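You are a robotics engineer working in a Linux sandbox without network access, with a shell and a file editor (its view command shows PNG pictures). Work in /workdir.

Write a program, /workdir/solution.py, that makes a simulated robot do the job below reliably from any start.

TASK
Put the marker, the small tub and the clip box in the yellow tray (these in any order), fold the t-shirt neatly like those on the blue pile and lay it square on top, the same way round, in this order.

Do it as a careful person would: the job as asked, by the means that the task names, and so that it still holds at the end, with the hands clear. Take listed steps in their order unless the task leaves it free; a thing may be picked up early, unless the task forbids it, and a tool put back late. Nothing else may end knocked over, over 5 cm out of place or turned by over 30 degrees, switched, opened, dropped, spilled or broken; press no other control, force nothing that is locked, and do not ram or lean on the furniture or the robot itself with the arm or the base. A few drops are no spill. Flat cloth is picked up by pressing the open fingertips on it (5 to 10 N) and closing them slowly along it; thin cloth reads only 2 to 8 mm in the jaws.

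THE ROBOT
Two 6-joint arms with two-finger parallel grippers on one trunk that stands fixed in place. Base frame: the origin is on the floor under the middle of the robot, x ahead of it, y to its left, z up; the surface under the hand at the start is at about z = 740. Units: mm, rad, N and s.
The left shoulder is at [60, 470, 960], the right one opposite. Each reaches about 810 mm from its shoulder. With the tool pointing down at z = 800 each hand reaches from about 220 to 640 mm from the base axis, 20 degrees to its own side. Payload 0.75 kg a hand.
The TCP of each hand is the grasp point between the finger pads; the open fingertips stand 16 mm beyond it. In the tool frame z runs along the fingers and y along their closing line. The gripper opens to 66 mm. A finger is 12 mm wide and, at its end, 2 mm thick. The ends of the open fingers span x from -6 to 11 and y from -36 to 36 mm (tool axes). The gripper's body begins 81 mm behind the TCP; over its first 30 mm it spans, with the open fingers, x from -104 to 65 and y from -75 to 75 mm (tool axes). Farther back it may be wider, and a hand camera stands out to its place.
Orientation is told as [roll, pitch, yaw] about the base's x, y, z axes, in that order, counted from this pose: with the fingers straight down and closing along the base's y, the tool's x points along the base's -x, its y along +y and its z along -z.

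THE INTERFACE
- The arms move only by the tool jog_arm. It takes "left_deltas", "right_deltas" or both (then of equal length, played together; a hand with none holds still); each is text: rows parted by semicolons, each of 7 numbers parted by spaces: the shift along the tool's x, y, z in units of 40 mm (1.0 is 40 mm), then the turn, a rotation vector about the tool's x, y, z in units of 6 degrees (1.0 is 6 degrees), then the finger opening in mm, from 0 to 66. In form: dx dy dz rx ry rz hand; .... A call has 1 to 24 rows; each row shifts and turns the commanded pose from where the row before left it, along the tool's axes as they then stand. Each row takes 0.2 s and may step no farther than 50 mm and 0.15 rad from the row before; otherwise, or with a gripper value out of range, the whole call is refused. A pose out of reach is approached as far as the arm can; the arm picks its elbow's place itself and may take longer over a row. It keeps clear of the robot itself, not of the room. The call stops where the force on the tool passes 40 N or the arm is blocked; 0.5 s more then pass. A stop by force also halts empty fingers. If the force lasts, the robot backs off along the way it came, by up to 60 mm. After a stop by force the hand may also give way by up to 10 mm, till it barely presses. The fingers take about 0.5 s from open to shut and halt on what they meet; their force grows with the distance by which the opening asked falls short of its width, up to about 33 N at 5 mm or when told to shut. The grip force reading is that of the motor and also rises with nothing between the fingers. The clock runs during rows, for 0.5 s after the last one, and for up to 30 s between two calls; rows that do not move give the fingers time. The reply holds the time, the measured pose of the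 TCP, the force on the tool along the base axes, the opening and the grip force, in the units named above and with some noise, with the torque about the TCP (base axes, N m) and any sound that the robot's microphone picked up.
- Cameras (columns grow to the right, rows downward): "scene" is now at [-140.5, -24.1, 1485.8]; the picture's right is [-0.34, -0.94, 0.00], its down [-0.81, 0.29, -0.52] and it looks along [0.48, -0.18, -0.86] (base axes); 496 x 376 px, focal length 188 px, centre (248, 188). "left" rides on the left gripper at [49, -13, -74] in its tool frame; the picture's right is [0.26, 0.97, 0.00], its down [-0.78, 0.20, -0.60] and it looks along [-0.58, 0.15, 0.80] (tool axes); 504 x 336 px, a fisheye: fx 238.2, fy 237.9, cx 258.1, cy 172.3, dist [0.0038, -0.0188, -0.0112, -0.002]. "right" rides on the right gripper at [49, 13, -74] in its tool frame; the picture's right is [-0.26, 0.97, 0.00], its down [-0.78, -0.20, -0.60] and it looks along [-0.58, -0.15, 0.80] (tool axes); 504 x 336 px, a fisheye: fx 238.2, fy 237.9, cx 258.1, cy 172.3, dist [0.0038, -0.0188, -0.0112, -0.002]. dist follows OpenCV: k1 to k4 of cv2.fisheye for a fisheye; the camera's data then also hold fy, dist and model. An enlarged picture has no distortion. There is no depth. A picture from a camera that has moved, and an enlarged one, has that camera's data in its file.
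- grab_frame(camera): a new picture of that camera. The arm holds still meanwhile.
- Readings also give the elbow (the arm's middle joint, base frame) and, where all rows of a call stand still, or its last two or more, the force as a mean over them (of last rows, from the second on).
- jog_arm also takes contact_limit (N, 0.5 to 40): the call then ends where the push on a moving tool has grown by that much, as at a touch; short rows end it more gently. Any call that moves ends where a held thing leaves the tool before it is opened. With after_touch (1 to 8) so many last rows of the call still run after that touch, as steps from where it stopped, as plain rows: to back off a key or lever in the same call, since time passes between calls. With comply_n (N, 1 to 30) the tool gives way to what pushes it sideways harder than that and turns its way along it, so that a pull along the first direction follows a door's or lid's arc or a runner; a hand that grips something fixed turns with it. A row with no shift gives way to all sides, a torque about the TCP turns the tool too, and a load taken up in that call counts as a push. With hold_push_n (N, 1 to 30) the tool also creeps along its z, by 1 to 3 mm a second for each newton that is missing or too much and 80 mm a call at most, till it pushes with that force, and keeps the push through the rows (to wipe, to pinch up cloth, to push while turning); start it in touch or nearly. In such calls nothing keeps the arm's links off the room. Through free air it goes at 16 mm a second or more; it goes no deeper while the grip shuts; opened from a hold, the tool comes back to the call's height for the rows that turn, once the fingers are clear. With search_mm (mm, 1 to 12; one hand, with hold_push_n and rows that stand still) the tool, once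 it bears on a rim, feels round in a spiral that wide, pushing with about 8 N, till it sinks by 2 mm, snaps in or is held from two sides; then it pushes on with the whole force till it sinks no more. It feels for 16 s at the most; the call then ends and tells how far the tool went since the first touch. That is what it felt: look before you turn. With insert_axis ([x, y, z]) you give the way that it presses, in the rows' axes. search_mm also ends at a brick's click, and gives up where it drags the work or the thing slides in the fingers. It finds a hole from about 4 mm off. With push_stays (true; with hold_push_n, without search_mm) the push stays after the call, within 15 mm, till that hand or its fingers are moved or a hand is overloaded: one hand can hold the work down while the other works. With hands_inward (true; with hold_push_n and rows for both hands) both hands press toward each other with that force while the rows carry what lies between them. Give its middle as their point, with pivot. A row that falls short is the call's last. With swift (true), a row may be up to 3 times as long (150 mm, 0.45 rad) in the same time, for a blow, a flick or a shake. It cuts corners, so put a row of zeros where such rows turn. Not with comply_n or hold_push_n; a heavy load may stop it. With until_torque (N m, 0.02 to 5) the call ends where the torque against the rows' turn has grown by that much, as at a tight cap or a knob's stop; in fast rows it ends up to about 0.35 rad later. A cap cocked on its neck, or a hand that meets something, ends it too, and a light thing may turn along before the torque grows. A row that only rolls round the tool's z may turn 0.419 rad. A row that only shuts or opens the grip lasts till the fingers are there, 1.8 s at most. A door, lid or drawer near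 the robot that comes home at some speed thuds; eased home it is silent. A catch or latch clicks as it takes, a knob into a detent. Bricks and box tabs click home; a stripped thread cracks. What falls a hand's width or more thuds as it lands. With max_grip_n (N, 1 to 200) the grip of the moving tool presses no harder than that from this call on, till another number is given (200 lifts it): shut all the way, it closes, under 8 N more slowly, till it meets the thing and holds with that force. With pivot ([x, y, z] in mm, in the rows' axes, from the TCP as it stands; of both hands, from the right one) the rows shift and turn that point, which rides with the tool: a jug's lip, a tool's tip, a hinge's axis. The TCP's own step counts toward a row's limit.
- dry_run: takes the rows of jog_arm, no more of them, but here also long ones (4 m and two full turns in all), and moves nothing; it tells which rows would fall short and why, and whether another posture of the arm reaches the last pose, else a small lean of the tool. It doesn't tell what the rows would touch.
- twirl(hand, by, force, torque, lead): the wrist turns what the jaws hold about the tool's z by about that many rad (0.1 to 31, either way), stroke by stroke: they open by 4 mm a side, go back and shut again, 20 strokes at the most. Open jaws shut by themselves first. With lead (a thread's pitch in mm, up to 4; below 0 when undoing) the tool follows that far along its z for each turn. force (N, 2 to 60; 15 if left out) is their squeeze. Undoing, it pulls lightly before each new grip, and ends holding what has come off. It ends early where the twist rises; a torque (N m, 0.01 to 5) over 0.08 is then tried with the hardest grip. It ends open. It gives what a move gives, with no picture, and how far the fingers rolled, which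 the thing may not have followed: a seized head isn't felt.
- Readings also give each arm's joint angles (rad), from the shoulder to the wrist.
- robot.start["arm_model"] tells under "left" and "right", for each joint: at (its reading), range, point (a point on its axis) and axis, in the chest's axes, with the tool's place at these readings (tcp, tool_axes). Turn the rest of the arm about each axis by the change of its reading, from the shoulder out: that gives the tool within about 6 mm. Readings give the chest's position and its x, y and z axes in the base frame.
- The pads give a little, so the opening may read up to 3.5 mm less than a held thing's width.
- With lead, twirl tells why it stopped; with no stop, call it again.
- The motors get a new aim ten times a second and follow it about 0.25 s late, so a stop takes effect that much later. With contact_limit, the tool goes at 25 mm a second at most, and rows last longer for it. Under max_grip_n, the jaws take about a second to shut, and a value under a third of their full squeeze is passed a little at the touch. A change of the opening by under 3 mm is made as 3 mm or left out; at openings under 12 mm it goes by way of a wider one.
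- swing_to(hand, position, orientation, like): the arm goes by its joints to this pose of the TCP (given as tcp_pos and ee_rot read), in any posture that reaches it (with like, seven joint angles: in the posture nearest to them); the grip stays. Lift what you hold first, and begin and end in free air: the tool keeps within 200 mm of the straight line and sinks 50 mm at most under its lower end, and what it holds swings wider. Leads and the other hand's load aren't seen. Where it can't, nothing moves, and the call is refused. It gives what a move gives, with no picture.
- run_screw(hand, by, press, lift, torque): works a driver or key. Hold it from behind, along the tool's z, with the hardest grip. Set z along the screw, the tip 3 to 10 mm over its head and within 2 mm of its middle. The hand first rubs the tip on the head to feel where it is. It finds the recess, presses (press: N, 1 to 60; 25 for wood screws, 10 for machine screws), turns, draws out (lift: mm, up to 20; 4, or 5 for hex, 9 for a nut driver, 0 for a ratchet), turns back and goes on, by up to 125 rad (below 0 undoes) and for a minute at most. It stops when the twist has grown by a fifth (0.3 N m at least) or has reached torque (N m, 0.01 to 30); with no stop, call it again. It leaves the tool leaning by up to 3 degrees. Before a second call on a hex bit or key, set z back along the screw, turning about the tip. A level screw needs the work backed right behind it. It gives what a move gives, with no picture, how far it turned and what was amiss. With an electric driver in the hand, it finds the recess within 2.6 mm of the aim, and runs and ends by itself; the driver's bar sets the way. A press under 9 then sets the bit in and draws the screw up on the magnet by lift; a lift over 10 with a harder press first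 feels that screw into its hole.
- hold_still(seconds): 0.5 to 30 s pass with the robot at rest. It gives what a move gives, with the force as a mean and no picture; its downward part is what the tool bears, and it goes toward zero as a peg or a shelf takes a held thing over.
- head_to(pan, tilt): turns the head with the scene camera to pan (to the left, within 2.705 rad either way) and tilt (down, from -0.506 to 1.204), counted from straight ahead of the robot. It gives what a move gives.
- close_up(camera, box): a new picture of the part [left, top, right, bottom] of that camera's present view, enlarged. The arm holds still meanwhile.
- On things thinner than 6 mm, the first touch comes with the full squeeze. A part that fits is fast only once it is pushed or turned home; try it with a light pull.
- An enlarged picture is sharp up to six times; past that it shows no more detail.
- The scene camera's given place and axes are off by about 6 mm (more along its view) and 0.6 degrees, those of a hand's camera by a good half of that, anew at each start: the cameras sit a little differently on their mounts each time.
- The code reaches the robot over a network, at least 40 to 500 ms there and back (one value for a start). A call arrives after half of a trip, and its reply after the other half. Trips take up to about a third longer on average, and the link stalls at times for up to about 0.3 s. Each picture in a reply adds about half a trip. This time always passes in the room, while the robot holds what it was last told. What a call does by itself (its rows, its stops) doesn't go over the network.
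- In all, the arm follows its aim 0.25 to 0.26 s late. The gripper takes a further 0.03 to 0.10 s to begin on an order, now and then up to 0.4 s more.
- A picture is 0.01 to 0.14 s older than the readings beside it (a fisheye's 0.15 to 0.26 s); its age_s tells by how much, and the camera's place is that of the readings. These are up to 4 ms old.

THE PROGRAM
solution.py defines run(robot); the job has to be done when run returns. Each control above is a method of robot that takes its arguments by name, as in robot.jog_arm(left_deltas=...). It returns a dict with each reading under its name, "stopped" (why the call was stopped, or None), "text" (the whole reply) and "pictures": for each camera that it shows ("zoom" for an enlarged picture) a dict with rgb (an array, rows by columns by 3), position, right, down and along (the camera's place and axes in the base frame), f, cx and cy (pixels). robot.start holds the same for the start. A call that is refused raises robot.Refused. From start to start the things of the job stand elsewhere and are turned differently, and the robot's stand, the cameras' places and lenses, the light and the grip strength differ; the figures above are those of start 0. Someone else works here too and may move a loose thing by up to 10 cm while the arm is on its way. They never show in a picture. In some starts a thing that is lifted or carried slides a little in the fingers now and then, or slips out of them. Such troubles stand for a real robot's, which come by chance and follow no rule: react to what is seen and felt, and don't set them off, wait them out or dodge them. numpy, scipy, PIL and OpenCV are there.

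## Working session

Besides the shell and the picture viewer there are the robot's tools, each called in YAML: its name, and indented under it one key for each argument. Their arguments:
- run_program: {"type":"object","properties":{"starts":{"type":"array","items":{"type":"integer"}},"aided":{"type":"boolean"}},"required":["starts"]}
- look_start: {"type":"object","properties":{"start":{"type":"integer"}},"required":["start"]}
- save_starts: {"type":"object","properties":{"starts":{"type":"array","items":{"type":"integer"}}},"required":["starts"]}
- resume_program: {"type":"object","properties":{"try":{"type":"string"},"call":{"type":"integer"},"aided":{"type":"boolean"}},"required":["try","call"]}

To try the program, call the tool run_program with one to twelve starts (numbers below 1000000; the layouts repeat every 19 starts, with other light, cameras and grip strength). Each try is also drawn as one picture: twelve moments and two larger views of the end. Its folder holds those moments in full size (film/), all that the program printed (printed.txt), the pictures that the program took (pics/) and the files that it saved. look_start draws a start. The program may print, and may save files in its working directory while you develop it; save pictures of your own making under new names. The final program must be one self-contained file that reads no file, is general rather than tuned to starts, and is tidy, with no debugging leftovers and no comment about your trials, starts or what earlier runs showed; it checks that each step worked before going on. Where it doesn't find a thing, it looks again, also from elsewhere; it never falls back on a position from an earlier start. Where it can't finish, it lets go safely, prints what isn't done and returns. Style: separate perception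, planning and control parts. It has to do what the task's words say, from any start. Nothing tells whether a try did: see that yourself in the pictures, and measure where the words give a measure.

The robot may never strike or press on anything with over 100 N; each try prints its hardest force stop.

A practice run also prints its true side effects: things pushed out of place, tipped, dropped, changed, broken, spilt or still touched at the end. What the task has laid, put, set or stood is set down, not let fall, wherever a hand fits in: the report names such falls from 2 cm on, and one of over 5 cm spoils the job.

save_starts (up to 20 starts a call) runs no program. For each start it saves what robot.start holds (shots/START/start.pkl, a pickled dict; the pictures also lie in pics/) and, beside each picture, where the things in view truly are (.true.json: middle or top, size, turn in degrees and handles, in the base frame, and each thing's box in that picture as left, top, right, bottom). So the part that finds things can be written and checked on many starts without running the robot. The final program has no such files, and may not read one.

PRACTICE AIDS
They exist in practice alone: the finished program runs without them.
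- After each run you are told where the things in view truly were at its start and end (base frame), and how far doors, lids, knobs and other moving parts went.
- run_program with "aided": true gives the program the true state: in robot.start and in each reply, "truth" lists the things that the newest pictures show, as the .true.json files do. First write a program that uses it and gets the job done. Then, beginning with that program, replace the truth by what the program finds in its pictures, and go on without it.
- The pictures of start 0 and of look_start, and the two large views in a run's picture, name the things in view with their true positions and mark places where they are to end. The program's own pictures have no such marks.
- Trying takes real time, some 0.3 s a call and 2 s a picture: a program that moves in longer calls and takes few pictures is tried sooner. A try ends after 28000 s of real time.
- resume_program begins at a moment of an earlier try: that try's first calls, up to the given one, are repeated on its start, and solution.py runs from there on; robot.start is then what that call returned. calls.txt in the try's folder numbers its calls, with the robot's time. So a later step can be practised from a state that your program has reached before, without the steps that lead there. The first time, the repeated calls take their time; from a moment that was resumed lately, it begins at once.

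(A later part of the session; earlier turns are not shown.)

View /workdir/tmp/b.png

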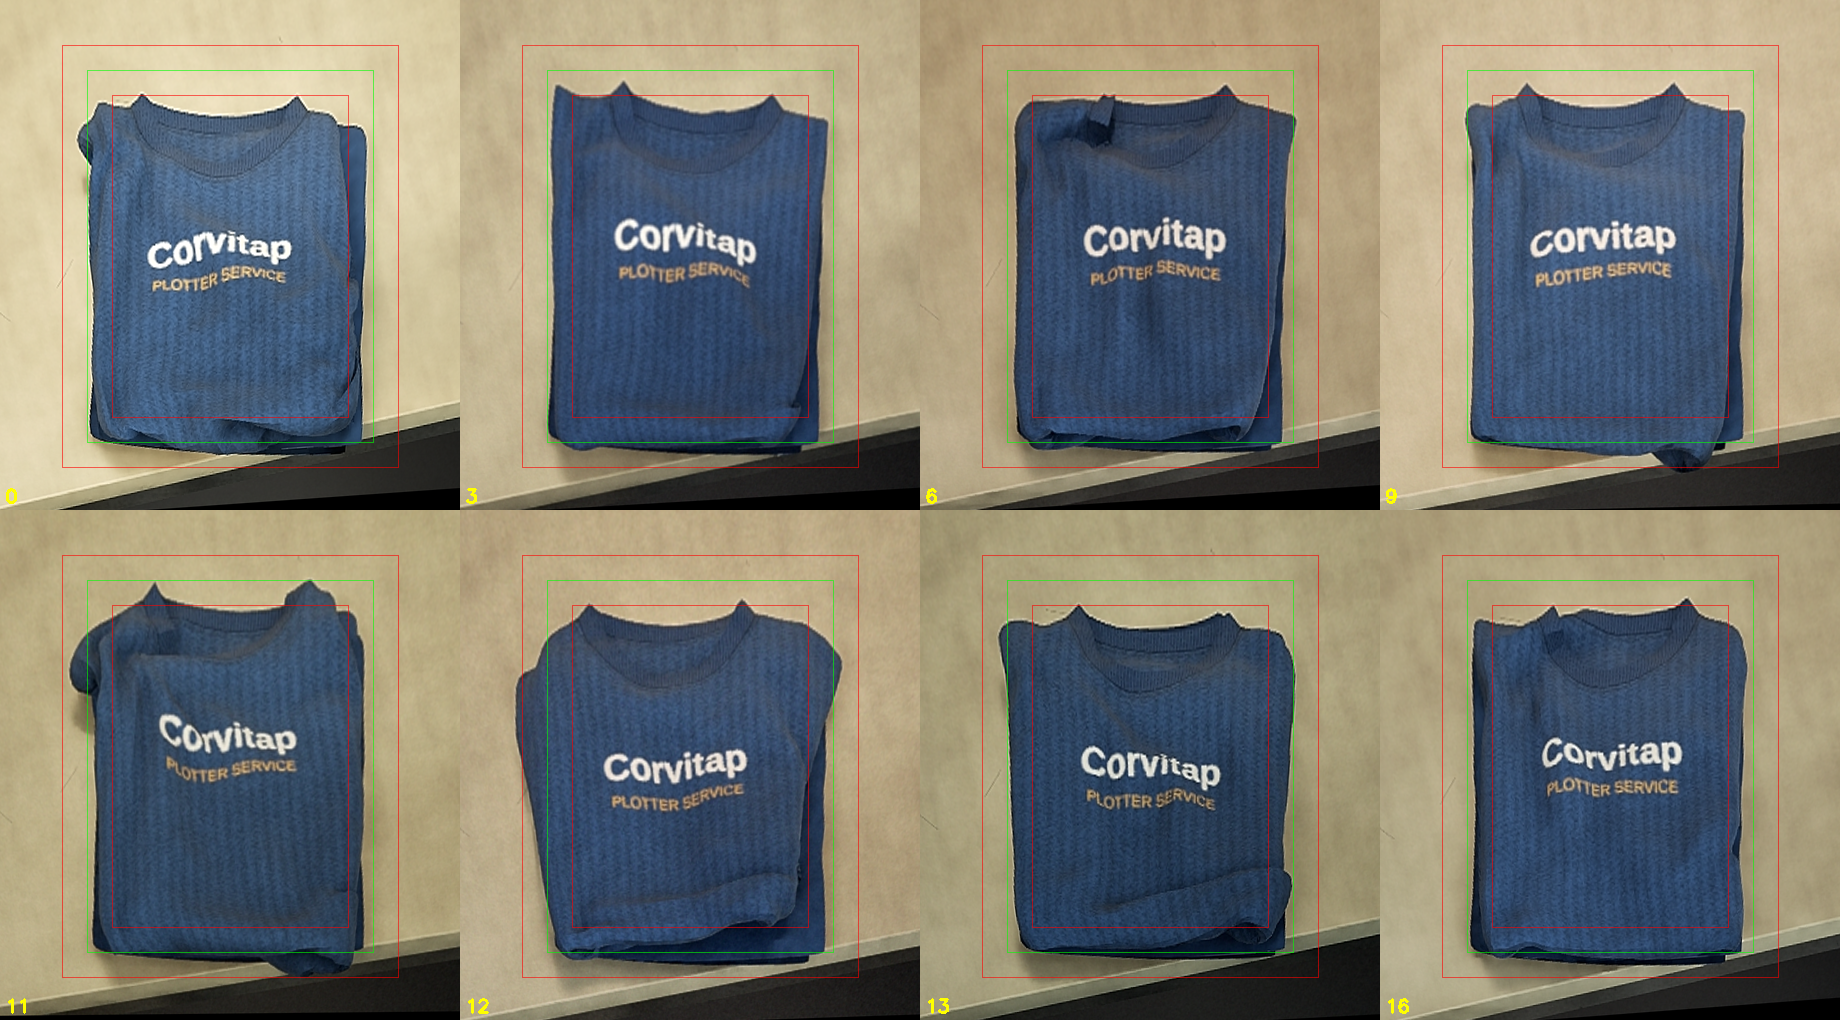

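View /workdir/tmp/c.png

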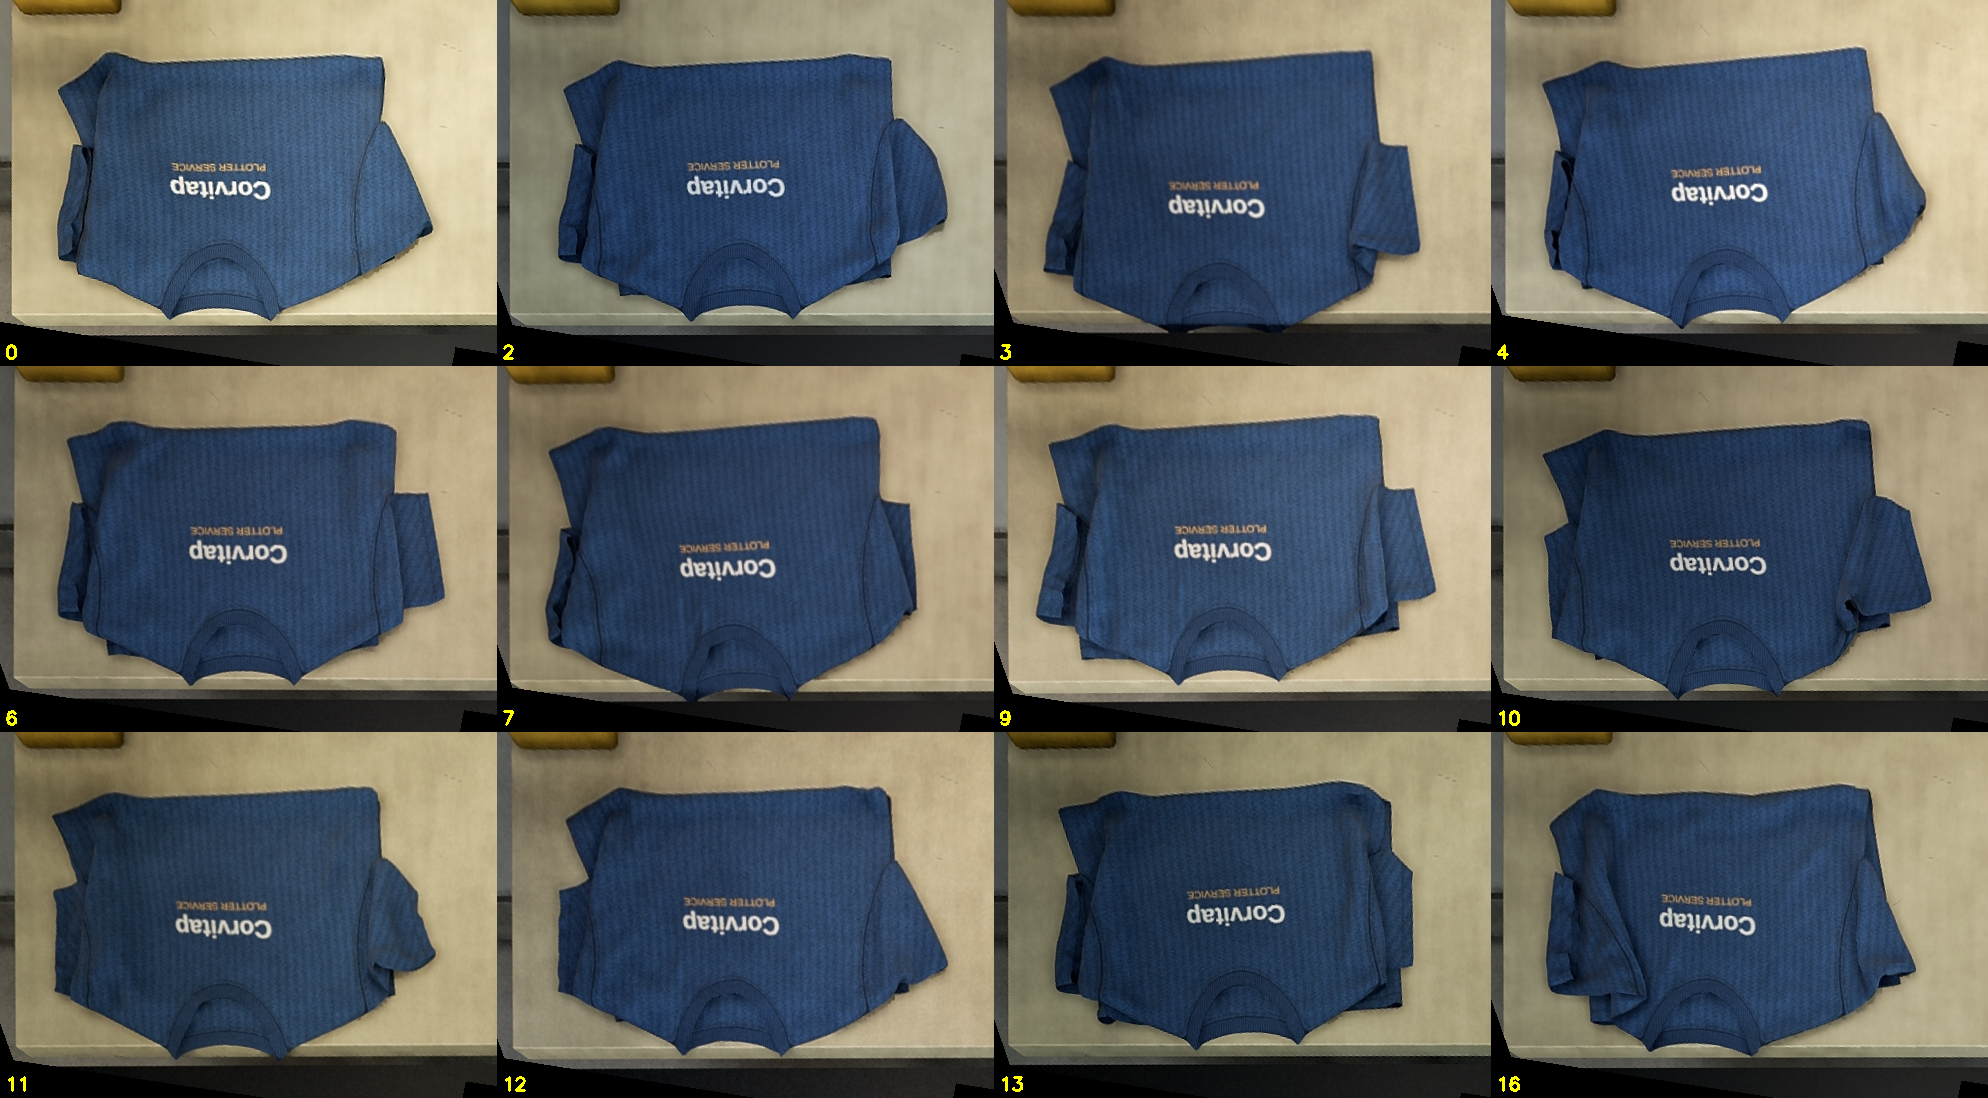

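```bash
cd /workdir; for s in 0 2 3 4 6 7 9 10 11 12 13 16; do echo == $s; awk '/## Folding.pinch/{p=1;n++} p&&n>=2&&(/max_grip/||/meet/||/## Folding.pinch/){print; if(/max_grip/){getline; print}} /=> pinch|!! Folding pinch/{p=0}' runs/021_start$s/log.txt | sed -e "s/{'max_grip_n.*}//" | cut -c1-230; done
```

```text
== 0
## Folding.pinch ({left:([640.1 107.8], -1.1), right:([272.   90.5], 3.9)}, {left:2.8, right:2.8}) call 129 t 158.8 real 638
  #136 t=174.1 r=757 n=2  L[651. 102. 748.] e[ 5. -2.  0.] a[-1. -2. -0.] F[-2.  1. 13.] w3.2 R[276.  95. 747.] e[ 2.  1. -0.] a[ 2. -1. -0.] F[-1. -4. 11.] w4.6 
  #137 t=175.7 r=775 n=4 {} L[640. 110. 761.] e[-11.   8. -42.] a[ 2.  2. -0.] F[10. -8. -3.] w3.2 R[272.  82. 769.] e[ -4. -13. -33.] a[-2.  1. -1.] F[ 0. -1. -3.] w4.4 
## Folding.pinch ({left:([575.6  98.9], -181.1), right:([327.8 111.7], 15.9)}, {left:2.6, right:5.0}, {right:[18.  -0.3]}) call 162 t 215.2 real 1017
  #169 t=227.5 r=1089 n=2  L[586.  95. 745.] e[ 4. -0. -1.] a[-1. -1. -0.] F[-11.   6.  11.] w6.3 R[335. 123. 751.] e[ 5.  4. -0.] a[ 2. -1.  0.] F[-2. -6. 12.] w6.7 
  #170 t=229.0 r=1113 n=4 {} L[575. 104. 758.] e[-11.   9. -42.] a[2. 2. 0.] F[-0. -0. -3.] w6.3 R[329. 110. 764.] e[ -6. -12. -42.] a[-2.  1. -0.] F[ 1. -1. -3.] w6.5 
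== 2
## Folding.pinch ({left:([628.1  91.9], -3.8), right:([272.   61.1], 6.2)}, {left:2.8, right:2.8}) call 157 t 178.2 real 585
  #164 t=192.6 r=687 n=2  L[642.  84. 746.] e[ 6. -2.  0.] a[-1. -1. -1.] F[-3.  2. 11.] w7.8 R[276.  70. 743.] e[ 0.  2. -0.] a[ 2. -1. -0.] F[-1. -6. 12.] w3.1 
  #165 t=194.1 r=706 n=4 {} L[631.  92. 766.] e[-10.   8. -35.] a[ 1.  2. -0.] F[ 9. -8. -3.] w3.1 R[271.  59. 768.] e[ -5. -11. -30.] a[-1.  1. -0.] F[ 3.  7. -3.] w3.1 
## Folding.pinch ({left:([579.   78.2], -178.5), right:([326.9  79.5], 13.5)}, {left:2.6, right:5.0}, {right:[18.   0.5]}) call 191 t 233.6 real 971
  #192 t=237.3 r=975 n=8 {'swift': True} L[535. 148. 874.] e[0. 0. 0.] a[0. 0. 0.] F[ 5. -6. -0.] w56.0 R[329. -18. 882.] e[0. 0. 0.] a[0. 0. 0.] F[4. 6. 1.] w56.0 stopped in row 8 (left hand): the arm was blocked (arm near the ot
  #198 t=245.7 r=1073 n=2  L[585.  75. 744.] e[ 2.  1. -6.] a[-1. -1. -0.] F[-8.  6. 12.] w2.2 R[333.  87. 749.] e[ 6.  1. -1.] a[ 1. -1.  0.] F[ 0. -4. 16.] w9.5 
  #199 t=247.2 r=1102 n=4 {} L[576.  84. 763.] e[ -9.   9. -35.] a[ 2.  2. -0.] F[-1.  0. -3.] w2.2 R[327.  73. 771.] e[ -6. -14. -33.] a[-2.  1. -0.] F[ 5. 12. -2.] w9.0 
  #204 t=252.6 r=1178 n=1 {} L[581.  78. 789.] e[0. 0. 0.] a[0. 0. 0.] F[ 2. -3.  1.] w62.4  left hand out of reach, approached as far as the arm can: row 1 (row 1: the arm would meet the other arm; short by 22.0 mm and 0.0 rad)
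  #206 t=253.7 r=1192 n=3 {} L[580.  79. 788.] e[0. 0. 0.] a[0. 0. 0.] F[-2.  3.  0.] w62.4  left hand out of reach, approached as far as the arm can: row 1 (row 1: the arm would meet the other arm; short by 12.0 mm and 0.0 rad)
  #207 t=254.7 r=1203 n=3 {'hold_push_n': 12, 'insert_axis': [-0.39436890785390716, -0.1701141930698213, 0.9030693903761327]} L[580.  79. 788.] e[ 0. -0. -0.] a[ 0.  0. -0.] F[-1.  2.  1.] w62.4  left hand out of reach, approached
  #208 t=260.6 r=1278 n=2  L[580.  78. 786.] e[-0. -1. -2.] a[-0. -0. -0.] F[-4.  4.  1.] w0.0 
  #209 t=262.1 r=1298 n=4 {} L[577.  81. 824.] e[ -3.   3. -18.] a[ 1.  1. -0.] F[ 8. -7. -1.] w0.0 
  #213 t=265.6 r=1344 n=2 {} L[578.  80. 792.] e[0. 0. 0.] a[0. 0. 0.] F[ 2. -2.  2.] w61.9  left hand out of reach, approached as far as the arm can: row 2 (row 2: the arm would meet the other arm; short by 22.0 mm and 0.0 rad)
  #215 t=266.8 r=1358 n=3 {} L[578.  79. 791.] e[0. 0. 0.] a[0. 0. 0.] F[ 2. -2.  2.] w61.9  left hand out of reach, approached as far as the arm can: row 1 (row 1: the arm would meet the other arm; short by 14.0 mm and 0.0 rad)
  #216 t=267.8 r=1369 n=3 {'hold_push_n': 12, 'insert_axis': [-0.390644838154402, -0.16143807248952904, 0.9062749898205216]} L[578.  80. 790.] e[-0.  0. -1.] a[0. 0. 0.] F[ 2. -0.  2.] w61.9  left hand out of reach, approached as 
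  #217 t=269.3 r=1389 n=2  L[578.  80. 789.] e[-1.  0. -1.] a[0. 0. 0.] F[-0.  0.  1.] w0.0  left hand out of reach, approached as far as the arm can: row 2 (row 2: the arm would meet the robot's body; short by 0.0 mm and 0.0 rad)
  #218 t=270.9 r=1409 n=4 {} L[573.  85. 819.] e[ -4.   5. -25.] a[2. 2. 0.] F[-0.  2. -2.] w0.0 
== 3
## Folding.pinch ({left:([658.2  85.7], -22.1), right:([288.2  75.1], 2.9)}, {left:2.8, right:2.8}) call 140 t 151.2 real 524
  #147 t=164.5 r=644 n=2  L[660.  85. 746.] e[ 1. -0. -0.] a[-1. -1. -0.] F[ 3. -2.  8.] w3.2 R[289.  80. 745.] e[2. 3. 0.] a[ 1. -0.  0.] F[-1. -4. 11.] w3.6  left hand out of reach, approached as far as the arm can: row 1 (row 1
  #148 t=165.9 r=671 n=4 {} L[652.  89. 770.] e[ -8.   4. -31.] a[1. 2. 0.] F[ 9. -6. -3.] w3.2 R[283.  67. 766.] e[ -6. -13. -34.] a[-2.  1. -0.] F[ 1.  2. -3.] w3.6 
## Folding.pinch ({left:([577.3  94.1], -179.2), right:([352.2  99. ], 12.8)}, {left:2.6, right:5.0}, {right:[18.   0.3]}) call 174 t 203.7 real 952
  #181 t=214.4 r=1051 n=2  L[587.  86. 743.] e[ 5. -4.  0.] a[-1. -1. -1.] F[-8.  6. 11.] w6.1 R[358. 104. 750.] e[ 5.  3. -0.] a[ 1. -1.  0.] F[-3. -9. 12.] w5.3 
  #182 t=215.9 r=1075 n=4 {} L[579.  96. 762.] e[ -8.   9. -36.] a[ 2.  1. -0.] F[ 5. -4. -3.] w6.0 R[353.  94. 767.] e[ -5. -10. -37.] a[-2.  1. -0.] F[ 3.  6. -3.] w5.1 
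== 4
## Folding.pinch ({left:([647.4  87.8], -11.6), right:([277.6  73.9], 3.4)}, {left:2.8, right:2.8}) call 131 t 173.8 real 573
  #138 t=187.0 r=653 n=2  L[655.  83. 748.] e[ 1. -1.  0.] a[-1. -2. -0.] F[ 0. -1.  9.] w3.1 R[279.  77. 745.] e[ 1. -1.  0.] a[ 1. -1. -0.] F[-2. -8.  8.] w3.4  left hand out of reach, approached as far as the arm can: row 2 (ro
  #139 t=188.7 r=678 n=4 {} L[647.  88. 769.] e[ -8.   4. -33.] a[ 1.  1. -0.] F[ 9. -7. -2.] w3.1 R[274.  64. 766.] e[ -5. -12. -34.] a[-3.  1. -1.] F[ 0. -0. -3.] w3.4 
## Folding.pinch ({left:([584.1  96.6], -176.9), right:([340.   91.4], 15.1)}, {left:2.6, right:5.0}, {right:[18.  1.]}) call 176 t 245.7 real 1077
  #183 t=259.0 r=1191 n=2  L[596.  90. 744.] e[ 6. -3.  0.] a[-0. -2. -0.] F[-10.   6.  12.] w6.3 R[350.  99. 749.] e[6. 3. 0.] a[ 1. -1.  0.] F[-4. -9. 13.] w6.1 
  #184 t=260.6 r=1223 n=4 {} L[587.  97. 764.] e[ -9.   7. -35.] a[1. 1. 0.] F[ 5. -7. -4.] w6.1 R[346.  86. 765.] e[ -4. -12. -39.] a[-2.  0.  0.] F[ 0.  2. -2.] w6.1 
== 6
## Folding.pinch ({left:([626.7  89.1], -2.4), right:([272.   50.1], 7.6)}, {left:2.8, right:2.8}) call 136 t 145.5 real 496
  #143 t=159.2 r=608 n=2  L[639.  81. 747.] e[ 5. -2.  0.] a[-1. -2. -0.] F[-8.  5. 12.] w2.9 R[272.  53. 744.] e[0. 2. 0.] a[ 1. -1. -0.] F[ 2.  3. 11.] w3.8 
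  #144 t=160.6 r=632 n=4 {} L[628.  89. 763.] e[-11.   8. -38.] a[ 1.  1. -0.] F[10. -8. -3.] w2.9 R[266.  41. 770.] e[ -6. -12. -29.] a[-2.  1. -0.] F[ 1. -1. -3.] w3.8 
## Folding.pinch ({left:([576.2  75.7], -179.7), right:([322.1  82.3], 12.3)}, {left:2.6, right:5.0}, {right:[18.   0.1]}) call 169 t 198.5 real 960
  #175 t=211.9 r=1093 n=2  L[587.  68. 743.] e[ 5. -2. -4.] a[-1. -1. -0.] F[-9.  6. 12.] w0.0 R[330.  91. 749.] e[6. 3. 0.] a[ 1. -1.  0.] F[ -4. -10.  12.] w6.1 
  #176 t=213.3 r=1116 n=4 {} L[578.  76. 764.] e[ -9.   8. -34.] a[1. 1. 0.] F[ 9. -7. -2.] w0.0 R[325.  78. 769.] e[ -5. -13. -35.] a[-1.  1. -0.] F[ 4. 11. -3.] w6.1 
  #181 t=218.5 r=1189 n=1 {} L[577.  77. 771.] e[0. 0. 0.] a[0. 0. 0.] F[ 8. -8. -1.] w62.1  left hand out of reach, approached as far as the arm can: row 1 (row 1: the arm would meet the other arm; short by 23.0 mm and 0.0 rad)
  #183 t=219.5 r=1203 n=2 {} L[577.  77. 771.] e[0. 0. 0.] a[0. 0. 0.] F[ 8. -8. -2.] w62.1  left hand out of reach, approached as far as the arm can: row 1 (row 1: the arm would meet the other arm; short by 11.0 mm and 0.0 rad)
  #184 t=220.4 r=1216 n=3 {'hold_push_n': 12, 'insert_axis': [-0.4226882638793911, -0.08141222092125092, 0.9026110346452096]} L[577.  77. 771.] e[0. 0. 0.] a[-0.  0. -0.] F[ 8. -8. -1.] w62.1  left hand out of reach, approached as
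  #185 t=221.8 r=1238 n=2  L[577.  77. 771.] e[-0. -0. -0.] a[-0.  0. -0.] F[ 6. -6. -1.] w0.0  left hand out of reach, approached as far as the arm can: row 2 (row 2: the arm would meet the robot's body; short by 0.0 mm and 0.0 r
  #186 t=223.3 r=1260 n=4 {} L[574.  80. 817.] e[-3.  3. -9.] a[1. 1. 0.] F[ 2. -3. -3.] w0.0 
  #190 t=226.7 r=1306 n=2 {} L[575.  78. 789.] e[0. 0. 0.] a[0. 0. 0.] F[ 2. -1.  2.] w62.1  left hand out of reach, approached as far as the arm can: row 2 (row 2: the arm would meet the other arm; short by 17.0 mm and 0.0 rad)
  #192 t=227.6 r=1319 n=3 {} L[575.  78. 788.] e[0. 0. 0.] a[0. 0. 0.] F[ 1. -1.  2.] w62.1  left hand out of reach, approached as far as the arm can: row 1 (row 1: the arm would meet the other arm; short by 13.0 mm and 0.0 rad)
  #193 t=228.5 r=1330 n=3 {'hold_push_n': 12, 'insert_axis': [-0.414726233070129, -0.0708136859454911, 0.9071866243977997]} L[575.  78. 787.] e[-0.  0. -1.] a[ 0.  0. -0.] F[ 3. -2.  2.] w62.1  left hand out of reach, approached a
  #194 t=229.9 r=1349 n=2  L[573.  80. 781.] e[-2.  1. -6.] a[ 0.  0. -0.] F[-8.  7.  1.] w0.0  left hand out of reach, approached as far as the arm can: row 2 (row 2: the arm would meet the robot's body; short by 0.0 mm and 0.0 r
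  #195 t=231.3 r=1368 n=4 {} L[570.  84. 812.] e[ -3.   4. -25.] a[2. 2. 0.] F[-1.  0. -3.] w0.0 
== 7
## Folding.pinch ({left:([641.1 100.2], -4.5), right:([272.1  72.6], 5.5)}, {left:2.8, right:2.8}) call 134 t 148.4 real 519
  #140 t=161.6 r=625 n=2  L[649.  96. 748.] e[ 6. -3. -0.] a[-1. -2. -0.] F[-8.  6. 13.] w7.3 R[273.  75. 744.] e[1. 2. 0.] a[ 1. -1. -0.] F[ 1.  3. 12.] w3.5 
  #141 t=163.1 r=648 n=4 {} L[638. 103. 763.] e[-10.   6. -40.] a[ 1.  2. -0.] F[ 8. -7. -3.] w3.1 R[269.  63. 768.] e[ -5. -13. -31.] a[-3.  1. -0.] F[ 0. -0. -3.] w3.5 
## Folding.pinch ({left:([583.4  94.9], -176.5), right:([354.3  89. ], 15.5)}, {left:2.6, right:5.0}, {right:[18.   1.1]}) call 166 t 201.1 real 933
  #168 t=204.3 r=942 n=8 {'swift': True} L[577. 100. 869.] e[-7.  5. -1.] a[-0.  0.  1.] F[-7.  6.  0.] w56.3 R[353.  75. 867.] e[0. 0. 0.] a[0. 0. 0.] F[-2. -7.  0.] w56.0  right hand out of reach, approached as far as the arm ca
  #170 t=205.3 r=946 n=3 {} L[581.  97. 865.] e[0. 0. 0.] a[0. 0. 0.] F[ 1. -1.  1.] w56.3 R[354.  80. 838.] e[-0. -9. 70.] a[-1.  0. -0.] F[-4. -8. -1.] w56.0  left hand out of reach, approached as far as the arm can: row 1 (row 
  #174 t=208.8 r=951 n=7 {} L[583.  95. 794.] e[0. 0. 0.] a[0. 0. 0.] F[ 1. -2.  2.] w56.3 R[354.  85. 796.] e[-0. -4. 54.] a[ 0. -0.  0.] F[1. 2. 2.] w56.0  left hand out of reach, approached as far as the arm can: row 5 (row 5: 
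  #178 t=214.1 r=1003 n=2  L[601.  96. 750.] e[ 4. -1. -6.] a[ 1.  0. -0.] F[-9.  6.  2.] w0.0 R[372.  90. 751.] e[ 4.  2. -6.] a[-0. -0.  0.] F[-3. -9.  1.] w0.0 
  #180 t=215.1 r=1019 n=4 {} L[596. 100. 753.] e[ -5.   4. -52.] a[ 2.  2. -0.] F[ 4. -4. -4.] w0.0 R[371.  86. 750.] e[0. 0. 0.] a[0. 0. 0.] F[ 3.  7. -2.] w0.0  right hand out of reach, approached as far as the arm can: row 2 (r
  #185 t=219.7 r=1082 n=1 {} L[578. 103. 747.] e[0. 0. 0.] a[0. 0. 0.] F[ 8. -8. -3.] w61.9 R[371.  83. 758.] e[ -2.  -7. -10.] a[-1.  1. -0.] F[-4. -7.  0.] w62.3  left hand out of reach, approached as far as the arm can: row 1 (
  #187 t=220.6 r=1095 n=1 {} R[371.  83. 758.] e[0. 0. 0.] a[0. 0. 0.] F[-3. -7.  1.] w62.3  right hand out of reach, approached as far as the arm can: row 1 (row 1: the arm would meet the other arm; short by 12.0 mm and 0.035 rad
  #192 t=230.9 r=1268 n=2  L[613.  80. 749.] e[ 6. -3.  1.] a[-3. -3. -1.] F[-5.  4.  3.] w2.1 R[383. 104. 748.] e[ 1.  2. -1.] a[ 3. -0.  0.] F[ 1.  5. 11.] w7.0  right hand out of reach, approached as far as the arm can: row 2 (
  #194 t=231.7 r=1288 n=4 {} L[611.  83. 748.] e[ -2.   3. -56.] a[0. 2. 0.] F[ 4. -4.  0.] w1.8 R[383. 104. 748.] e[0. 0. 0.] a[0. 0. 0.] F[ 0.  4. 10.] w7.0  right hand out of reach, approached as far as the arm can: row 1 (row 
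  #203 t=242.1 r=1553 n=3 {'hold_push_n': 12, 'insert_axis': [-0.4633495199010175, 0.030703973523175884, 0.8856435436547736]} L[589.  87. 746.] e[ 2. -2. -7.] a[-2. -2. -0.] F[-8.  7.  4.] w61.9  left hand out of reach, approached
  #204 t=242.9 r=1581 n=3 {'hold_push_n': 12, 'insert_axis': [-0.4633495199010175, 0.030703973523175884, 0.8856435436547736]} L[589.  87. 746.] e[ 0. -0.  0.] a[-2. -2. -0.] F[-5.  4.  4.] w61.9  left hand out of reach, approached
  #205 t=248.6 r=1688 n=2  L[591.  86. 747.] e[ 2. -1.  1.] a[-2. -2. -0.] F[-2. -0.  4.] w7.0  left hand out of reach, approached as far as the arm can: row 1 (row 1: the arm would meet the robot's body; short by 0.0 mm and 0.0 r
  #206 t=250.0 r=1716 n=4 {} L[584.  92. 771.] e[ -7.   7. -31.] a[-0.  0. -0.] F[ 1. -2. -3.] w7.0 
== 9
## Folding.pinch ({left:([632.5  92.7], -4.3), right:([272.   64.6], 5.7)}, {left:2.8, right:2.8}) call 135 t 163.3 real 574
  #142 t=178.0 r=685 n=2  L[640.  89. 748.] e[ 5. -1. -0.] a[-1. -1. -0.] F[-6.  4. 12.] w8.1 R[272.  68. 738.] e[ 1.  1. -0.] a[ 1. -1. -0.] F[ 2. -0. 15.] w3.4 
  #143 t=179.5 r=704 n=4 {} L[631.  96. 762.] e[ -9.   7. -42.] a[1. 2. 0.] F[ 8. -6. -3.] w3.1 R[266.  56. 761.] e[ -6. -11. -33.] a[-2.  1.  0.] F[ 2.  2. -3.] w3.4 
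## Folding.pinch ({left:([583.7  95.7], -178.1), right:([331.5  95.4], 13.9)}, {left:2.6, right:5.0}, {right:[18.   0.6]}) call 169 t 219.4 real 1002
  #176 t=231.4 r=1095 n=2  L[595.  88. 746.] e[ 6. -4. -0.] a[-1. -1. -1.] F[-6.  4. 11.] w5.0 R[339. 102. 744.] e[ 6.  4. -0.] a[ 1. -1.  0.] F[-4. -9. 12.] w5.9 
  #177 t=233.0 r=1121 n=4 {} L[587.  97. 761.] e[ -8.   9. -40.] a[ 1.  2. -0.] F[ 4. -3. -3.] w5.0 R[337.  91. 762.] e[ -2. -12. -37.] a[-1.  0.  0.] F[ 3. 10. -3.] w5.9 
== 10
## Folding.pinch ({left:([635.2  77.8], -11.4), right:([272.   62.8], 3.6)}, {left:2.8, right:2.8}) call 132 t 181.7 real 605
  #138 t=197.2 r=713 n=2  L[642.  74. 747.] e[ 2. -2.  0.] a[-1. -1. -0.] F[0. 0. 8.] w4.1 R[272.  64. 746.] e[0. 1. 0.] a[ 1. -0. -0.] F[ 0.  2. 13.] w3.3  left hand out of reach, approached as far as the arm can: row 2 (row 2: j
  #139 t=198.9 r=736 n=4 {} L[633.  81. 766.] e[ -9.   6. -37.] a[ 1.  2. -0.] F[ 8. -7. -2.] w4.1 R[268.  53. 772.] e[ -4. -11. -29.] a[-3.  1. -0.] F[ 1.  0. -2.] w3.3 
## Folding.pinch ({left:([573.8  86.5], -179.6), right:([334.7  92.8], 12.4)}, {left:2.6, right:5.0}, {right:[18.   0.1]}) call 165 t 242.5 real 994
  #172 t=256.6 r=1111 n=2  L[581.  82. 744.] e[ 4. -1. -0.] a[-1. -1. -0.] F[-8.  6. 10.] w7.4 R[343.  97. 753.] e[ 5.  2. -1.] a[ 1. -1.  0.] F[-2. -8. 12.] w4.4 
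  #173 t=258.4 r=1144 n=4 {} L[572.  89. 762.] e[ -9.   7. -37.] a[ 2.  2. -0.] F[ 5. -5. -3.] w7.0 R[338.  85. 769.] e[ -5. -11. -39.] a[-2.  1. -0.] F[ 1.  1. -4.] w4.1 
  #181 t=269.6 r=1349 n=2  R[360.  99. 754.] e[ 5.  1. -0.] a[ 2. -1.  0.] F[-2. -5. 13.] w8.5 
  #182 t=271.2 r=1385 n=4 {} R[355.  88. 768.] e[ -5. -11. -41.] a[-1.  0. -0.] F[ 2.  3. -4.] w8.1 
== 11
## Folding.pinch ({left:([641.1  84. ], -12.5), right:([272.   75.7], 2.5)}, {left:2.8, right:2.8}) call 135 t 193.8 real 638
  #142 t=211.1 r=734 n=2  L[651.  77. 747.] e[ 4. -3. -0.] a[-1. -2. -0.] F[-8.  6. 13.] w4.2 R[274.  78. 739.] e[ 0.  2. -0.] a[ 1. -1.  0.] F[ 2.  1. 12.] w3.3 
  #143 t=212.8 r=752 n=4 {} L[641.  85. 762.] e[-10.   7. -40.] a[ 2.  2. -0.] F[ 9. -8. -3.] w3.9 R[268.  66. 759.] e[ -6. -12. -35.] a[-2.  1. -0.] F[ 1.  2. -3.] w3.0 
## Folding.pinch ({left:([571.5  87.3], -181.2), right:([328.7 100.5], 10.8)}, {left:2.6, right:5.0}, {right:[18.  -0.4]}) call 167 t 255.3 real 1015
  #174 t=269.7 r=1120 n=2  L[583.  81. 744.] e[ 7. -3. -0.] a[-1. -1. -0.] F[-9.  8. 12.] w6.6 R[339. 109. 745.] e[ 7.  4. -0.] a[ 2. -1.  0.] F[ -4. -10.  13.] w6.6 
  #175 t=271.4 r=1157 n=4 {} L[573.  91. 761.] e[-10.  10. -39.] a[2. 2. 0.] F[ 0. -1. -3.] w6.6 R[335.  98. 760.] e[ -4. -11. -40.] a[-2.  1.  0.] F[ 2.  3. -4.] w6.6 
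== 12
## Folding.pinch ({left:([622.  78.], -2.7), right:([272.   41.5], 7.3)}, {left:2.8, right:2.8}) call 137 t 206.4 real 597
  #144 t=223.7 r=702 n=2  L[634.  71. 747.] e[ 6. -4. -0.] a[-1. -2. -0.] F[-2.  0. 12.] w3.5 R[272.  48. 741.] e[ 0.  2. -0.] a[ 1. -1. -0.] F[ 3.  0. 15.] w3.9 
  #145 t=225.4 r=723 n=4 {} L[624.  80. 761.] e[-10.   9. -41.] a[2. 2. 0.] F[ 7. -8. -3.] w3.5 R[265.  36. 762.] e[ -7. -12. -33.] a[-2.  1. -0.] F[ 1.  0. -3.] w3.9 
## Folding.pinch ({left:([574.   73.3], -181.8), right:([330.4  88.9], 10.2)}, {left:2.6, right:5.0}, {right:[18.  -0.6]}) call 171 t 272.8 real 1048
  #174 t=278.2 r=1053 n=8 {'swift': True} L[564.  91. 869.] e[0. 0. 0.] a[0. 0. 0.] F[-6.  5.  2.] w56.4 R[329.  71. 869.] e[0. 0. 0.] a[0. 0. 0.] F[-2. -8.  0.] w55.9  left hand out of reach, approached as far as the arm can: row
  #176 t=280.4 r=1054 n=3 {} L[565.  90. 861.] e[0. 0. 0.] a[0. 0. 0.] F[-3.  4.  1.] w56.4 R[330.  76. 838.] e[ -0. -13.  70.] a[-0. -0.  0.] F[-3. -8.  0.] w55.9  left hand out of reach, approached as far as the arm can: row 1 (
  #180 t=285.4 r=1060 n=7 {} L[569.  80. 792.] e[0. 0. 0.] a[0. 0. 0.] F[-5.  5.  1.] w56.4 R[331.  87. 793.] e[ 0. -2. 51.] a[1. 0. 0.] F[1. 0. 2.] w55.9  left hand out of reach, approached as far as the arm can: row 5 (row 5: th
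  #184 t=297.0 r=1217 n=2  L[611.  66. 744.] e[ 23.  -9. -17.] a[-2. -1. -1.] F[-9.  6. 10.] w0.0 R[361.  99. 748.] e[16. 11. -9.] a[ 2. -1.  0.] F[ -4. -10.  12.] w3.2 
  #186 t=298.5 r=1249 n=4 {} L[606.  71. 745.] e[ -5.   5. -54.] a[ 2.  2. -0.] F[ 6. -8.  0.] w0.0 R[360.  94. 748.] e[0. 0. 0.] a[0. 0. 0.] F[2. 5. 6.] w3.2  right hand out of reach, approached as far as the arm can: row 2 (row 
  #192 t=306.8 r=1361 n=1 {} L[571.  77. 756.] e[ -3.   3. -12.] a[1. 1. 0.] F[ 0. -0. -2.] w62.1 R[347.  81. 749.] e[0. 0. 0.] a[0. 0. 0.] F[ 2.  2. -2.] w61.6  right hand out of reach, approached as far as the arm can: row 1 (ro
  #195 t=310.0 r=1407 n=2 {} L[577.  69. 766.] e[0. 0. 0.] a[0. 0. 0.] F[ 5. -5. -1.] w62.1 R[347.  93. 766.] e[-1.  5. 24.] a[ 2. -0.  0.] F[-3. -8.  1.] w61.6  left hand out of reach, approached as far as the arm can: row 2 (row
  #199 t=321.2 r=1571 n=2  L[617.  51. 750.] e[ 17. -10.   2.] a[-3. -2. -0.] F[-3.  2.  5.] w3.0 R[367.  99. 746.] e[ 7. -2. -3.] a[ 3. -1. -0.] F[ 1. -2. 10.] w7.8  right hand out of reach, approached as far as the arm can: row 
  #200 t=323.0 r=1597 n=4 {} L[610.  68. 764.] e[ -7.  17. -41.] a[ 1. -0.  1.] F[ 7. -6. -1.] w3.0 R[357.  90. 766.] e[-10.  -9. -35.] a[-1.  1.  1.] F[ 3. 10. -4.] w7.1 
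== 13
## Folding.pinch ({left:([622.4  94.4], 1.1), right:([272.   65.2], 6.1)}, {left:2.8, right:2.8}) call 160 t 188.2 real 581
  #167 t=202.6 r=703 n=2  L[631.  88. 747.] e[ 5. -3. -0.] a[-1. -2. -1.] F[-4.  3. 13.] w3.4 R[272.  70. 742.] e[-0.  1. -0.] a[ 1. -1. -0.] F[ 2.  2. 12.] w4.3 
  #168 t=204.1 r=728 n=4 {} L[621.  95. 764.] e[-10.   7. -39.] a[ 1.  2. -0.] F[ 7. -7. -3.] w3.2 R[266.  59. 765.] e[ -5. -11. -32.] a[-2.  1. -0.] F[ 2.  1. -4.] w4.2 
## Folding.pinch ({left:([588.5  78.5], -176.6), right:([334.5  71.5], 15.4)}, {left:2.6, right:5.0}, {right:[18.   1.1]}) call 204 t 256.2 real 1025
  #207 t=259.8 r=1028 n=8 {'swift': True} L[580.  91. 870.] e[0. 0. 0.] a[0. 0. 0.] F[-6.  6. -0.] w56.1 R[335.  55. 869.] e[0. 0. 0.] a[0. 0. 0.] F[-4. -8. -0.] w55.9  left hand out of reach, approached as far as the arm can: row
  #209 t=261.1 r=1030 n=3 {} L[581.  90. 861.] e[0. 0. 0.] a[0. 0. 0.] F[-4.  6.  1.] w56.1 R[337.  63. 844.] e[ 3. -8. 76.] a[ 1. -0. -0.] F[1. 2. 2.] w55.9  left hand out of reach, approached as far as the arm can: row 1 (row 1:
  #213 t=264.8 r=1036 n=6 {} L[586.  83. 787.] e[0. 0. 0.] a[0. 0. 0.] F[-5.  6.  2.] w56.1 R[335.  69. 791.] e[ 1. -2. 49.] a[ 1. -0.  0.] F[-0.  1.  2.] w55.9  left hand out of reach, approached as far as the arm can: row 5 (row
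  #217 t=275.0 r=1170 n=2  L[617.  71. 747.] e[ 17. -10.  -7.] a[-2. -2. -1.] F[-6.  4.  5.] w0.0 R[355.  74. 746.] e[ 9.  5. -5.] a[ 1.  0. -1.] F[ 6.  8. 13.] w3.6  left hand out of reach, approached as far as the arm can: row 2
  #218 t=276.5 r=1191 n=4 {} L[610.  83. 763.] e[ -6.  12. -38.] a[ 1.  1. -0.] F[ 8. -7. -2.] w0.0 R[350.  64. 770.] e[ -5.  -9. -32.] a[-2.  1.  1.] F[ 3.  8. -4.] w3.6 
  #228 t=290.0 r=1398 n=2  L[616.  56. 754.] e[10. -9.  5.] a[-4. -3. -1.] F[ 0. -0.  6.] w0.0 R[363.  71. 746.] e[ 6. -5. -0.] a[ 1. -0. -1.] F[ 8.  7. 16.] w8.5  left hand out of reach, approached as far as the arm can: row 2 (r
  #229 t=291.5 r=1432 n=4 {} L[607.  72. 764.] e[ -9.  16. -46.] a[-1. -0. -0.] F[ 8. -7. -2.] w0.0 R[351.  64. 762.] e[-11.  -7. -39.] a[-3.  1.  1.] F[ 6. 14. -6.] w6.4 
  #235 t=295.1 r=1491 n=1 {} L[590.  82. 770.] e[0. 0. 0.] a[0. 0. 0.] F[ 6. -6. -4.] w61.6  left hand out of reach, approached as far as the arm can: row 1 (row 1: the arm would meet the other arm; short by 3.0 mm and 0.0 rad)
  #237 t=296.1 r=1506 n=2 {} L[589.  82. 770.] e[0. 0. 0.] a[0. 0. 0.] F[ 6. -6. -4.] w61.6  left hand out of reach, approached as far as the arm can: row 1 (row 1: the arm would meet the other arm; short by 10.0 mm and 0.0 rad)
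  #238 t=297.2 r=1518 n=3 {'hold_push_n': 12, 'insert_axis': [-0.5860275122958439, -0.07373444906370398, 0.8069293549336376]} L[590.  82. 770.] e[0. 0. 0.] a[ 0. -0.  0.] F[ 5. -5. -3.] w61.6  left hand out of reach, approached as
  #239 t=298.9 r=1543 n=2  L[590.  81. 771.] e[ 1. -1.  0.] a[-0. -0. -0.] F[-0.  2. -1.] w0.0 
  #240 t=300.3 r=1562 n=4 {} L[587.  83. 818.] e[-3.  3. -7.] a[ 1.  1. -0.] F[ 0.  1. -2.] w0.0 
== 16
## Folding.pinch ({left:([649.5 100.2], -7.7), right:([279.5  93.6], 2.3)}, {left:2.8, right:2.8}) call 156 t 196.7 real 690
  #163 t=212.0 r=840 n=2  L[658.  93. 746.] e[ 4. -3. -0.] a[-1. -2.  0.] F[-10.   7.  13.] w7.3 R[279.  99. 746.] e[ 0.  2. -0.] a[ 1. -1.  0.] F[ 3.  8. 12.] w3.9 
  #164 t=213.6 r=862 n=4 {} L[648. 100. 759.] e[-10.   7. -43.] a[ 1.  2. -0.] F[11. -8. -3.] w6.6 R[274.  85. 766.] e[ -5. -13. -35.] a[-3.  1. -0.] F[ 0.  0. -2.] w3.7 
## Folding.pinch ({left:([571.7 105.2], -182.4), right:([327.3 123.6], 19.6)}, {left:2.6, right:5.0}, {right:[18.  -0.8]}) call 202 t 270.4 real 1178
  #209 t=282.7 r=1265 n=2  L[580.  98. 743.] e[ 2. -2. -1.] a[-1. -1. -0.] F[-10.   7.  12.] w6.5 R[336. 134. 750.] e[ 6.  3. -0.] a[ 2. -1.  1.] F[ -3. -10.  13.] w4.9 
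  #210 t=284.3 r=1297 n=4 {} L[569. 107. 757.] e[-11.   9. -41.] a[ 2.  2. -0.] F[-1.  1. -3.] w6.5 R[332. 124. 769.] e[ -5. -10. -36.] a[-1.  0.  0.] F[ 3. 11. -3.] w4.8 
  #218 t=295.1 r=1449 n=2  R[352. 135. 751.] e[3. 7. 0.] a[ 3. -2.  0.] F[-2. -3. 12.] w7.1 
  #219 t=296.6 r=1478 n=4 {} R[348. 123. 762.] e[ -4. -13. -43.] a[-1.  0. -0.] F[ 4.  8. -2.] w7.0 
```

```bash
cd /workdir; ls runs/021_start6 | head -40; sed -n '168,183p' runs/021_start6/calls.txt | cut -c1-400; awk '/## Folding.pinch/{n++} n==3' runs/021_start6/log.txt | head -16 | cut -c1-330; awk '/## Folding.pinch/{n++} n==3' runs/021_start7/log.txt | head -8 | cut -c1-530
```

```text
calls.txt
film
film.png
log.txt
m01_cal.pkl
m02_pile.pkl
m03_see.pkl
m04_top.png
m05_see.pkl
m06_top.png
m07_see.pkl
m08_top.png
m09_pile.pkl
m10_pile.pkl
m11_see.pkl
m12_top.png
m13_pile.pkl
m14_pile.pkl
m15_pile.pkl
m16_pile.pkl
pics
printed.txt
solution.py
168 198.8 s close_up
169 199.0 s close_up
170 201.8 s jog_arm
171 203.0 s jog_arm
172 203.8 s jog_arm
173 204.9 s jog_arm
174 206.1 s jog_arm
175 211.9 s jog_arm
176 213.3 s jog_arm
177 214.4 s swing_to
178 215.5 s swing_to
179 217.7 s jog_arm
180 218.5 s jog_arm
181 219.5 s jog_arm
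182 220.4 s jog_arm
183 221.8 s jog_arm
## Folding.pinch ({left:([576.2  75.7], -179.7), right:([322.1  82.3], 12.3)}, {left:2.6, right:5.0}, {right:[18.   0.1]}) call 169 t 198.5 real 960
  #170 t=201.8 r=963 n=8 {'swift': True} L[549. 124. 869.] e[0. 0. 0.] a[0. 0. 0.] F[ 6. -6. -1.] w56.0 R[328.  19. 872.] e[0. 0. 0.] a[0. 0. 0.] F[ 3.  6. -1.] w56.0 stopped in row 8 (left hand): the arm was blocked (arm near the other arm); the commanded pose is now the measured one
  #171 t=203.0 r=965 n=3 {} L[579.  77. 798.] e[ 3.  2. 30.] a[-1. -1.  0.] F[-7.  6.  0.] w56.0 R[326.  83. 794.] e[ 4.  1. 26.] a[ 2. -0. -0.] F[-3. -8.  0.] w56.0 
  #172 t=203.8 r=968 n=1 {} L[578.  74. 769.] e[ 2. -1.  1.] a[-0. -0.  0.] F[-8.  7.  1.] w56.0 R[323.  84. 769.] e[0. 1. 1.] a[ 0. -0.  0.] F[-3. -9.  0.] w56.0 
  #173 t=204.9 r=981 n=2 {} L[579.  74. 748.] e[ 3. -2.  6.] a[ 0. -0.  0.] F[-7.  7.  7.] w56.0 R[322.  85. 749.] e[0. 2. 7.] a[0. 0. 0.] F[-3. -8.  5.] w56.0 
  #174 t=206.1 r=1000 n=3 {'hold_push_n': 10, 'insert_axis': [-0.0974053071386359, -0.0625664646637204, 0.9932762166504221]} L[582.  70. 748.] e[ 6. -5.  6.] a[-0. -1. -0.] F[-9.  7.  9.] w56.0 R[324.  89. 749.] e[2. 6. 7.] a[ 1. -0.  0.] F[-4. -9.  9.] w56.0 
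  #175 t=211.9 r=1093 n=2 {'max_grip_n': 200, 'hold_push_n': 10, 'insert_axis': [-0.0974053071386359, -0.0625664646637204, 0.9932762166504221]} L[587.  68. 743.] e[ 5. -2. -4.] a[-1. -1. -0.] F[-9.  6. 12.] w0.0 R[330.  91. 749.] e[6. 3. 0.] a[ 1. -1.  0.] F[ -4. -10.  12.] w6.1 
  #176 t=213.3 r=1116 n=4 {} L[578.  76. 764.] e[ -9.   8. -34.] a[1. 1. 0.] F[ 9. -7. -2.] w0.0 R[325.  78. 769.] e[ -5. -13. -35.] a[-1.  1. -0.] F[ 4. 11. -3.] w6.1 
  #179 t=217.7 r=1175 n=2 {} L[584.  71. 797.] e[-3.  2. -2.] a[2. 2. 0.] F[-4.  4.  0.] w62.1 
  #181 t=218.5 r=1189 n=1 {} L[577.  77. 771.] e[0. 0. 0.] a[0. 0. 0.] F[ 8. -8. -1.] w62.1  left hand out of reach, approached as far as the arm can: row 1 (row 1: the arm would meet the other arm; short by 23.0 mm and 0.0 rad)
  #183 t=219.5 r=1203 n=2 {} L[577.  77. 771.] e[0. 0. 0.] a[0. 0. 0.] F[ 8. -8. -2.] w62.1  left hand out of reach, approached as far as the arm can: row 1 (row 1: the arm would meet the other arm; short by 11.0 mm and 0.0 rad)
  #184 t=220.4 r=1216 n=3 {'hold_push_n': 12, 'insert_axis': [-0.4226882638793911, -0.08141222092125092, 0.9026110346452096]} L[577.  77. 771.] e[0. 0. 0.] a[-0.  0. -0.] F[ 8. -8. -1.] w62.1  left hand out of reach, approached as far as the arm can: row 1 (row 1: the arm would meet the robot's body; short by 0.0 mm and 0.0 rad)
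  #185 t=221.8 r=1238 n=2 {'max_grip_n': 200, 'hold_push_n': 12, 'insert_axis': [-0.4226882638793911, -0.08141222092125092, 0.9026110346452096]} L[577.  77. 771.] e[-0. -0. -0.] a[-0.  0. -0.] F[ 6. -6. -1.] w0.0  left hand out of reach, approached as far as the arm can: row 2 (row 2: the arm would meet the robot's body; short b
  #186 t=223.3 r=1260 n=4 {} L[574.  80. 817.] e[-3.  3. -9.] a[1. 1. 0.] F[ 2. -3. -3.] w0.0 
  #188 t=225.6 r=1290 n=2 {} L[574.  80. 822.] e[-3.  2. -4.] a[1. 1. 0.] F[-7.  8. -1.] w62.1 
  #190 t=226.7 r=1306 n=2 {} L[575.  78. 789.] e[0. 0. 0.] a[0. 0. 0.] F[ 2. -1.  2.] w62.1  left hand out of reach, approached as far as the arm can: row 2 (row 2: the arm would meet the other arm; short by 17.0 mm and 0.0 rad)
## Folding.pinch ({left:([583.4  94.9], -176.5), right:([354.3  89. ], 15.5)}, {left:2.6, right:5.0}, {right:[18.   1.1]}) call 166 t 201.1 real 933
  #168 t=204.3 r=942 n=8 {'swift': True} L[577. 100. 869.] e[-7.  5. -1.] a[-0.  0.  1.] F[-7.  6.  0.] w56.3 R[353.  75. 867.] e[0. 0. 0.] a[0. 0. 0.] F[-2. -7.  0.] w56.0  right hand out of reach, approached as far as the arm can: row 8 (row 8: the arm would meet the other arm; short by 11.0 mm and 0.017 rad)
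  #170 t=205.3 r=946 n=3 {} L[581.  97. 865.] e[0. 0. 0.] a[0. 0. 0.] F[ 1. -1.  1.] w56.3 R[354.  80. 838.] e[-0. -9. 70.] a[-1.  0. -0.] F[-4. -8. -1.] w56.0  left hand out of reach, approached as far as the arm can: row 1 (row 1: the arm would meet the other arm; short by 25.0 mm and 0.0 rad)
  #171 t=206.3 r=948 n=1 {} R[356.  87. 812.] e[ 2. -2. 44.] a[ 1. -0. -0.] F[2. 2. 2.] w56.0 
  #172 t=207.2 r=949 n=1 {} R[355.  86. 810.] e[ 0. -3. 42.] a[ 0. -0.  0.] F[ 0. -1.  1.] w56.0 
  #174 t=208.8 r=951 n=7 {} L[583.  95. 794.] e[0. 0. 0.] a[0. 0. 0.] F[ 1. -2.  2.] w56.3 R[354.  85. 796.] e[-0. -4. 54.] a[ 0. -0.  0.] F[1. 2. 2.] w56.0  left hand out of reach, approached as far as the arm can: row 5 (row 5: the arm would meet the other arm; short by 12.0 mm and 0.0 rad)
  #175 t=210.2 r=957 n=3 {'hold_push_n': 10, 'insert_axis': [-0.026089351779560642, 0.0039727180566486164, 0.9996517203996801]} L[584.  96. 778.] e[  1.   1. -17.] a[ 1.  1. -0.] F[-6.  5.  1.] w56.3 R[356.  84. 779.] e[ 2. -5. 37.] a[-0.  0.  0.] F[-2. -6.  2.] w56.0 
  #176 t=211.4 r=970 n=3 {'hold_push_n': 10, 'insert_axis': [-0.026089351779560642, 0.0039727180566486164, 0.9996517203996801]} L[591.  96. 767.] e[  7.   0. -11.] a[ 1.  0. -0.] F[-8.  7.  1.] w56.3 R[362.  86. 769.] e[  6.   2. -11.] a[-0.  0.  0.] F[-4. -7.  2.] w56.0 
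```

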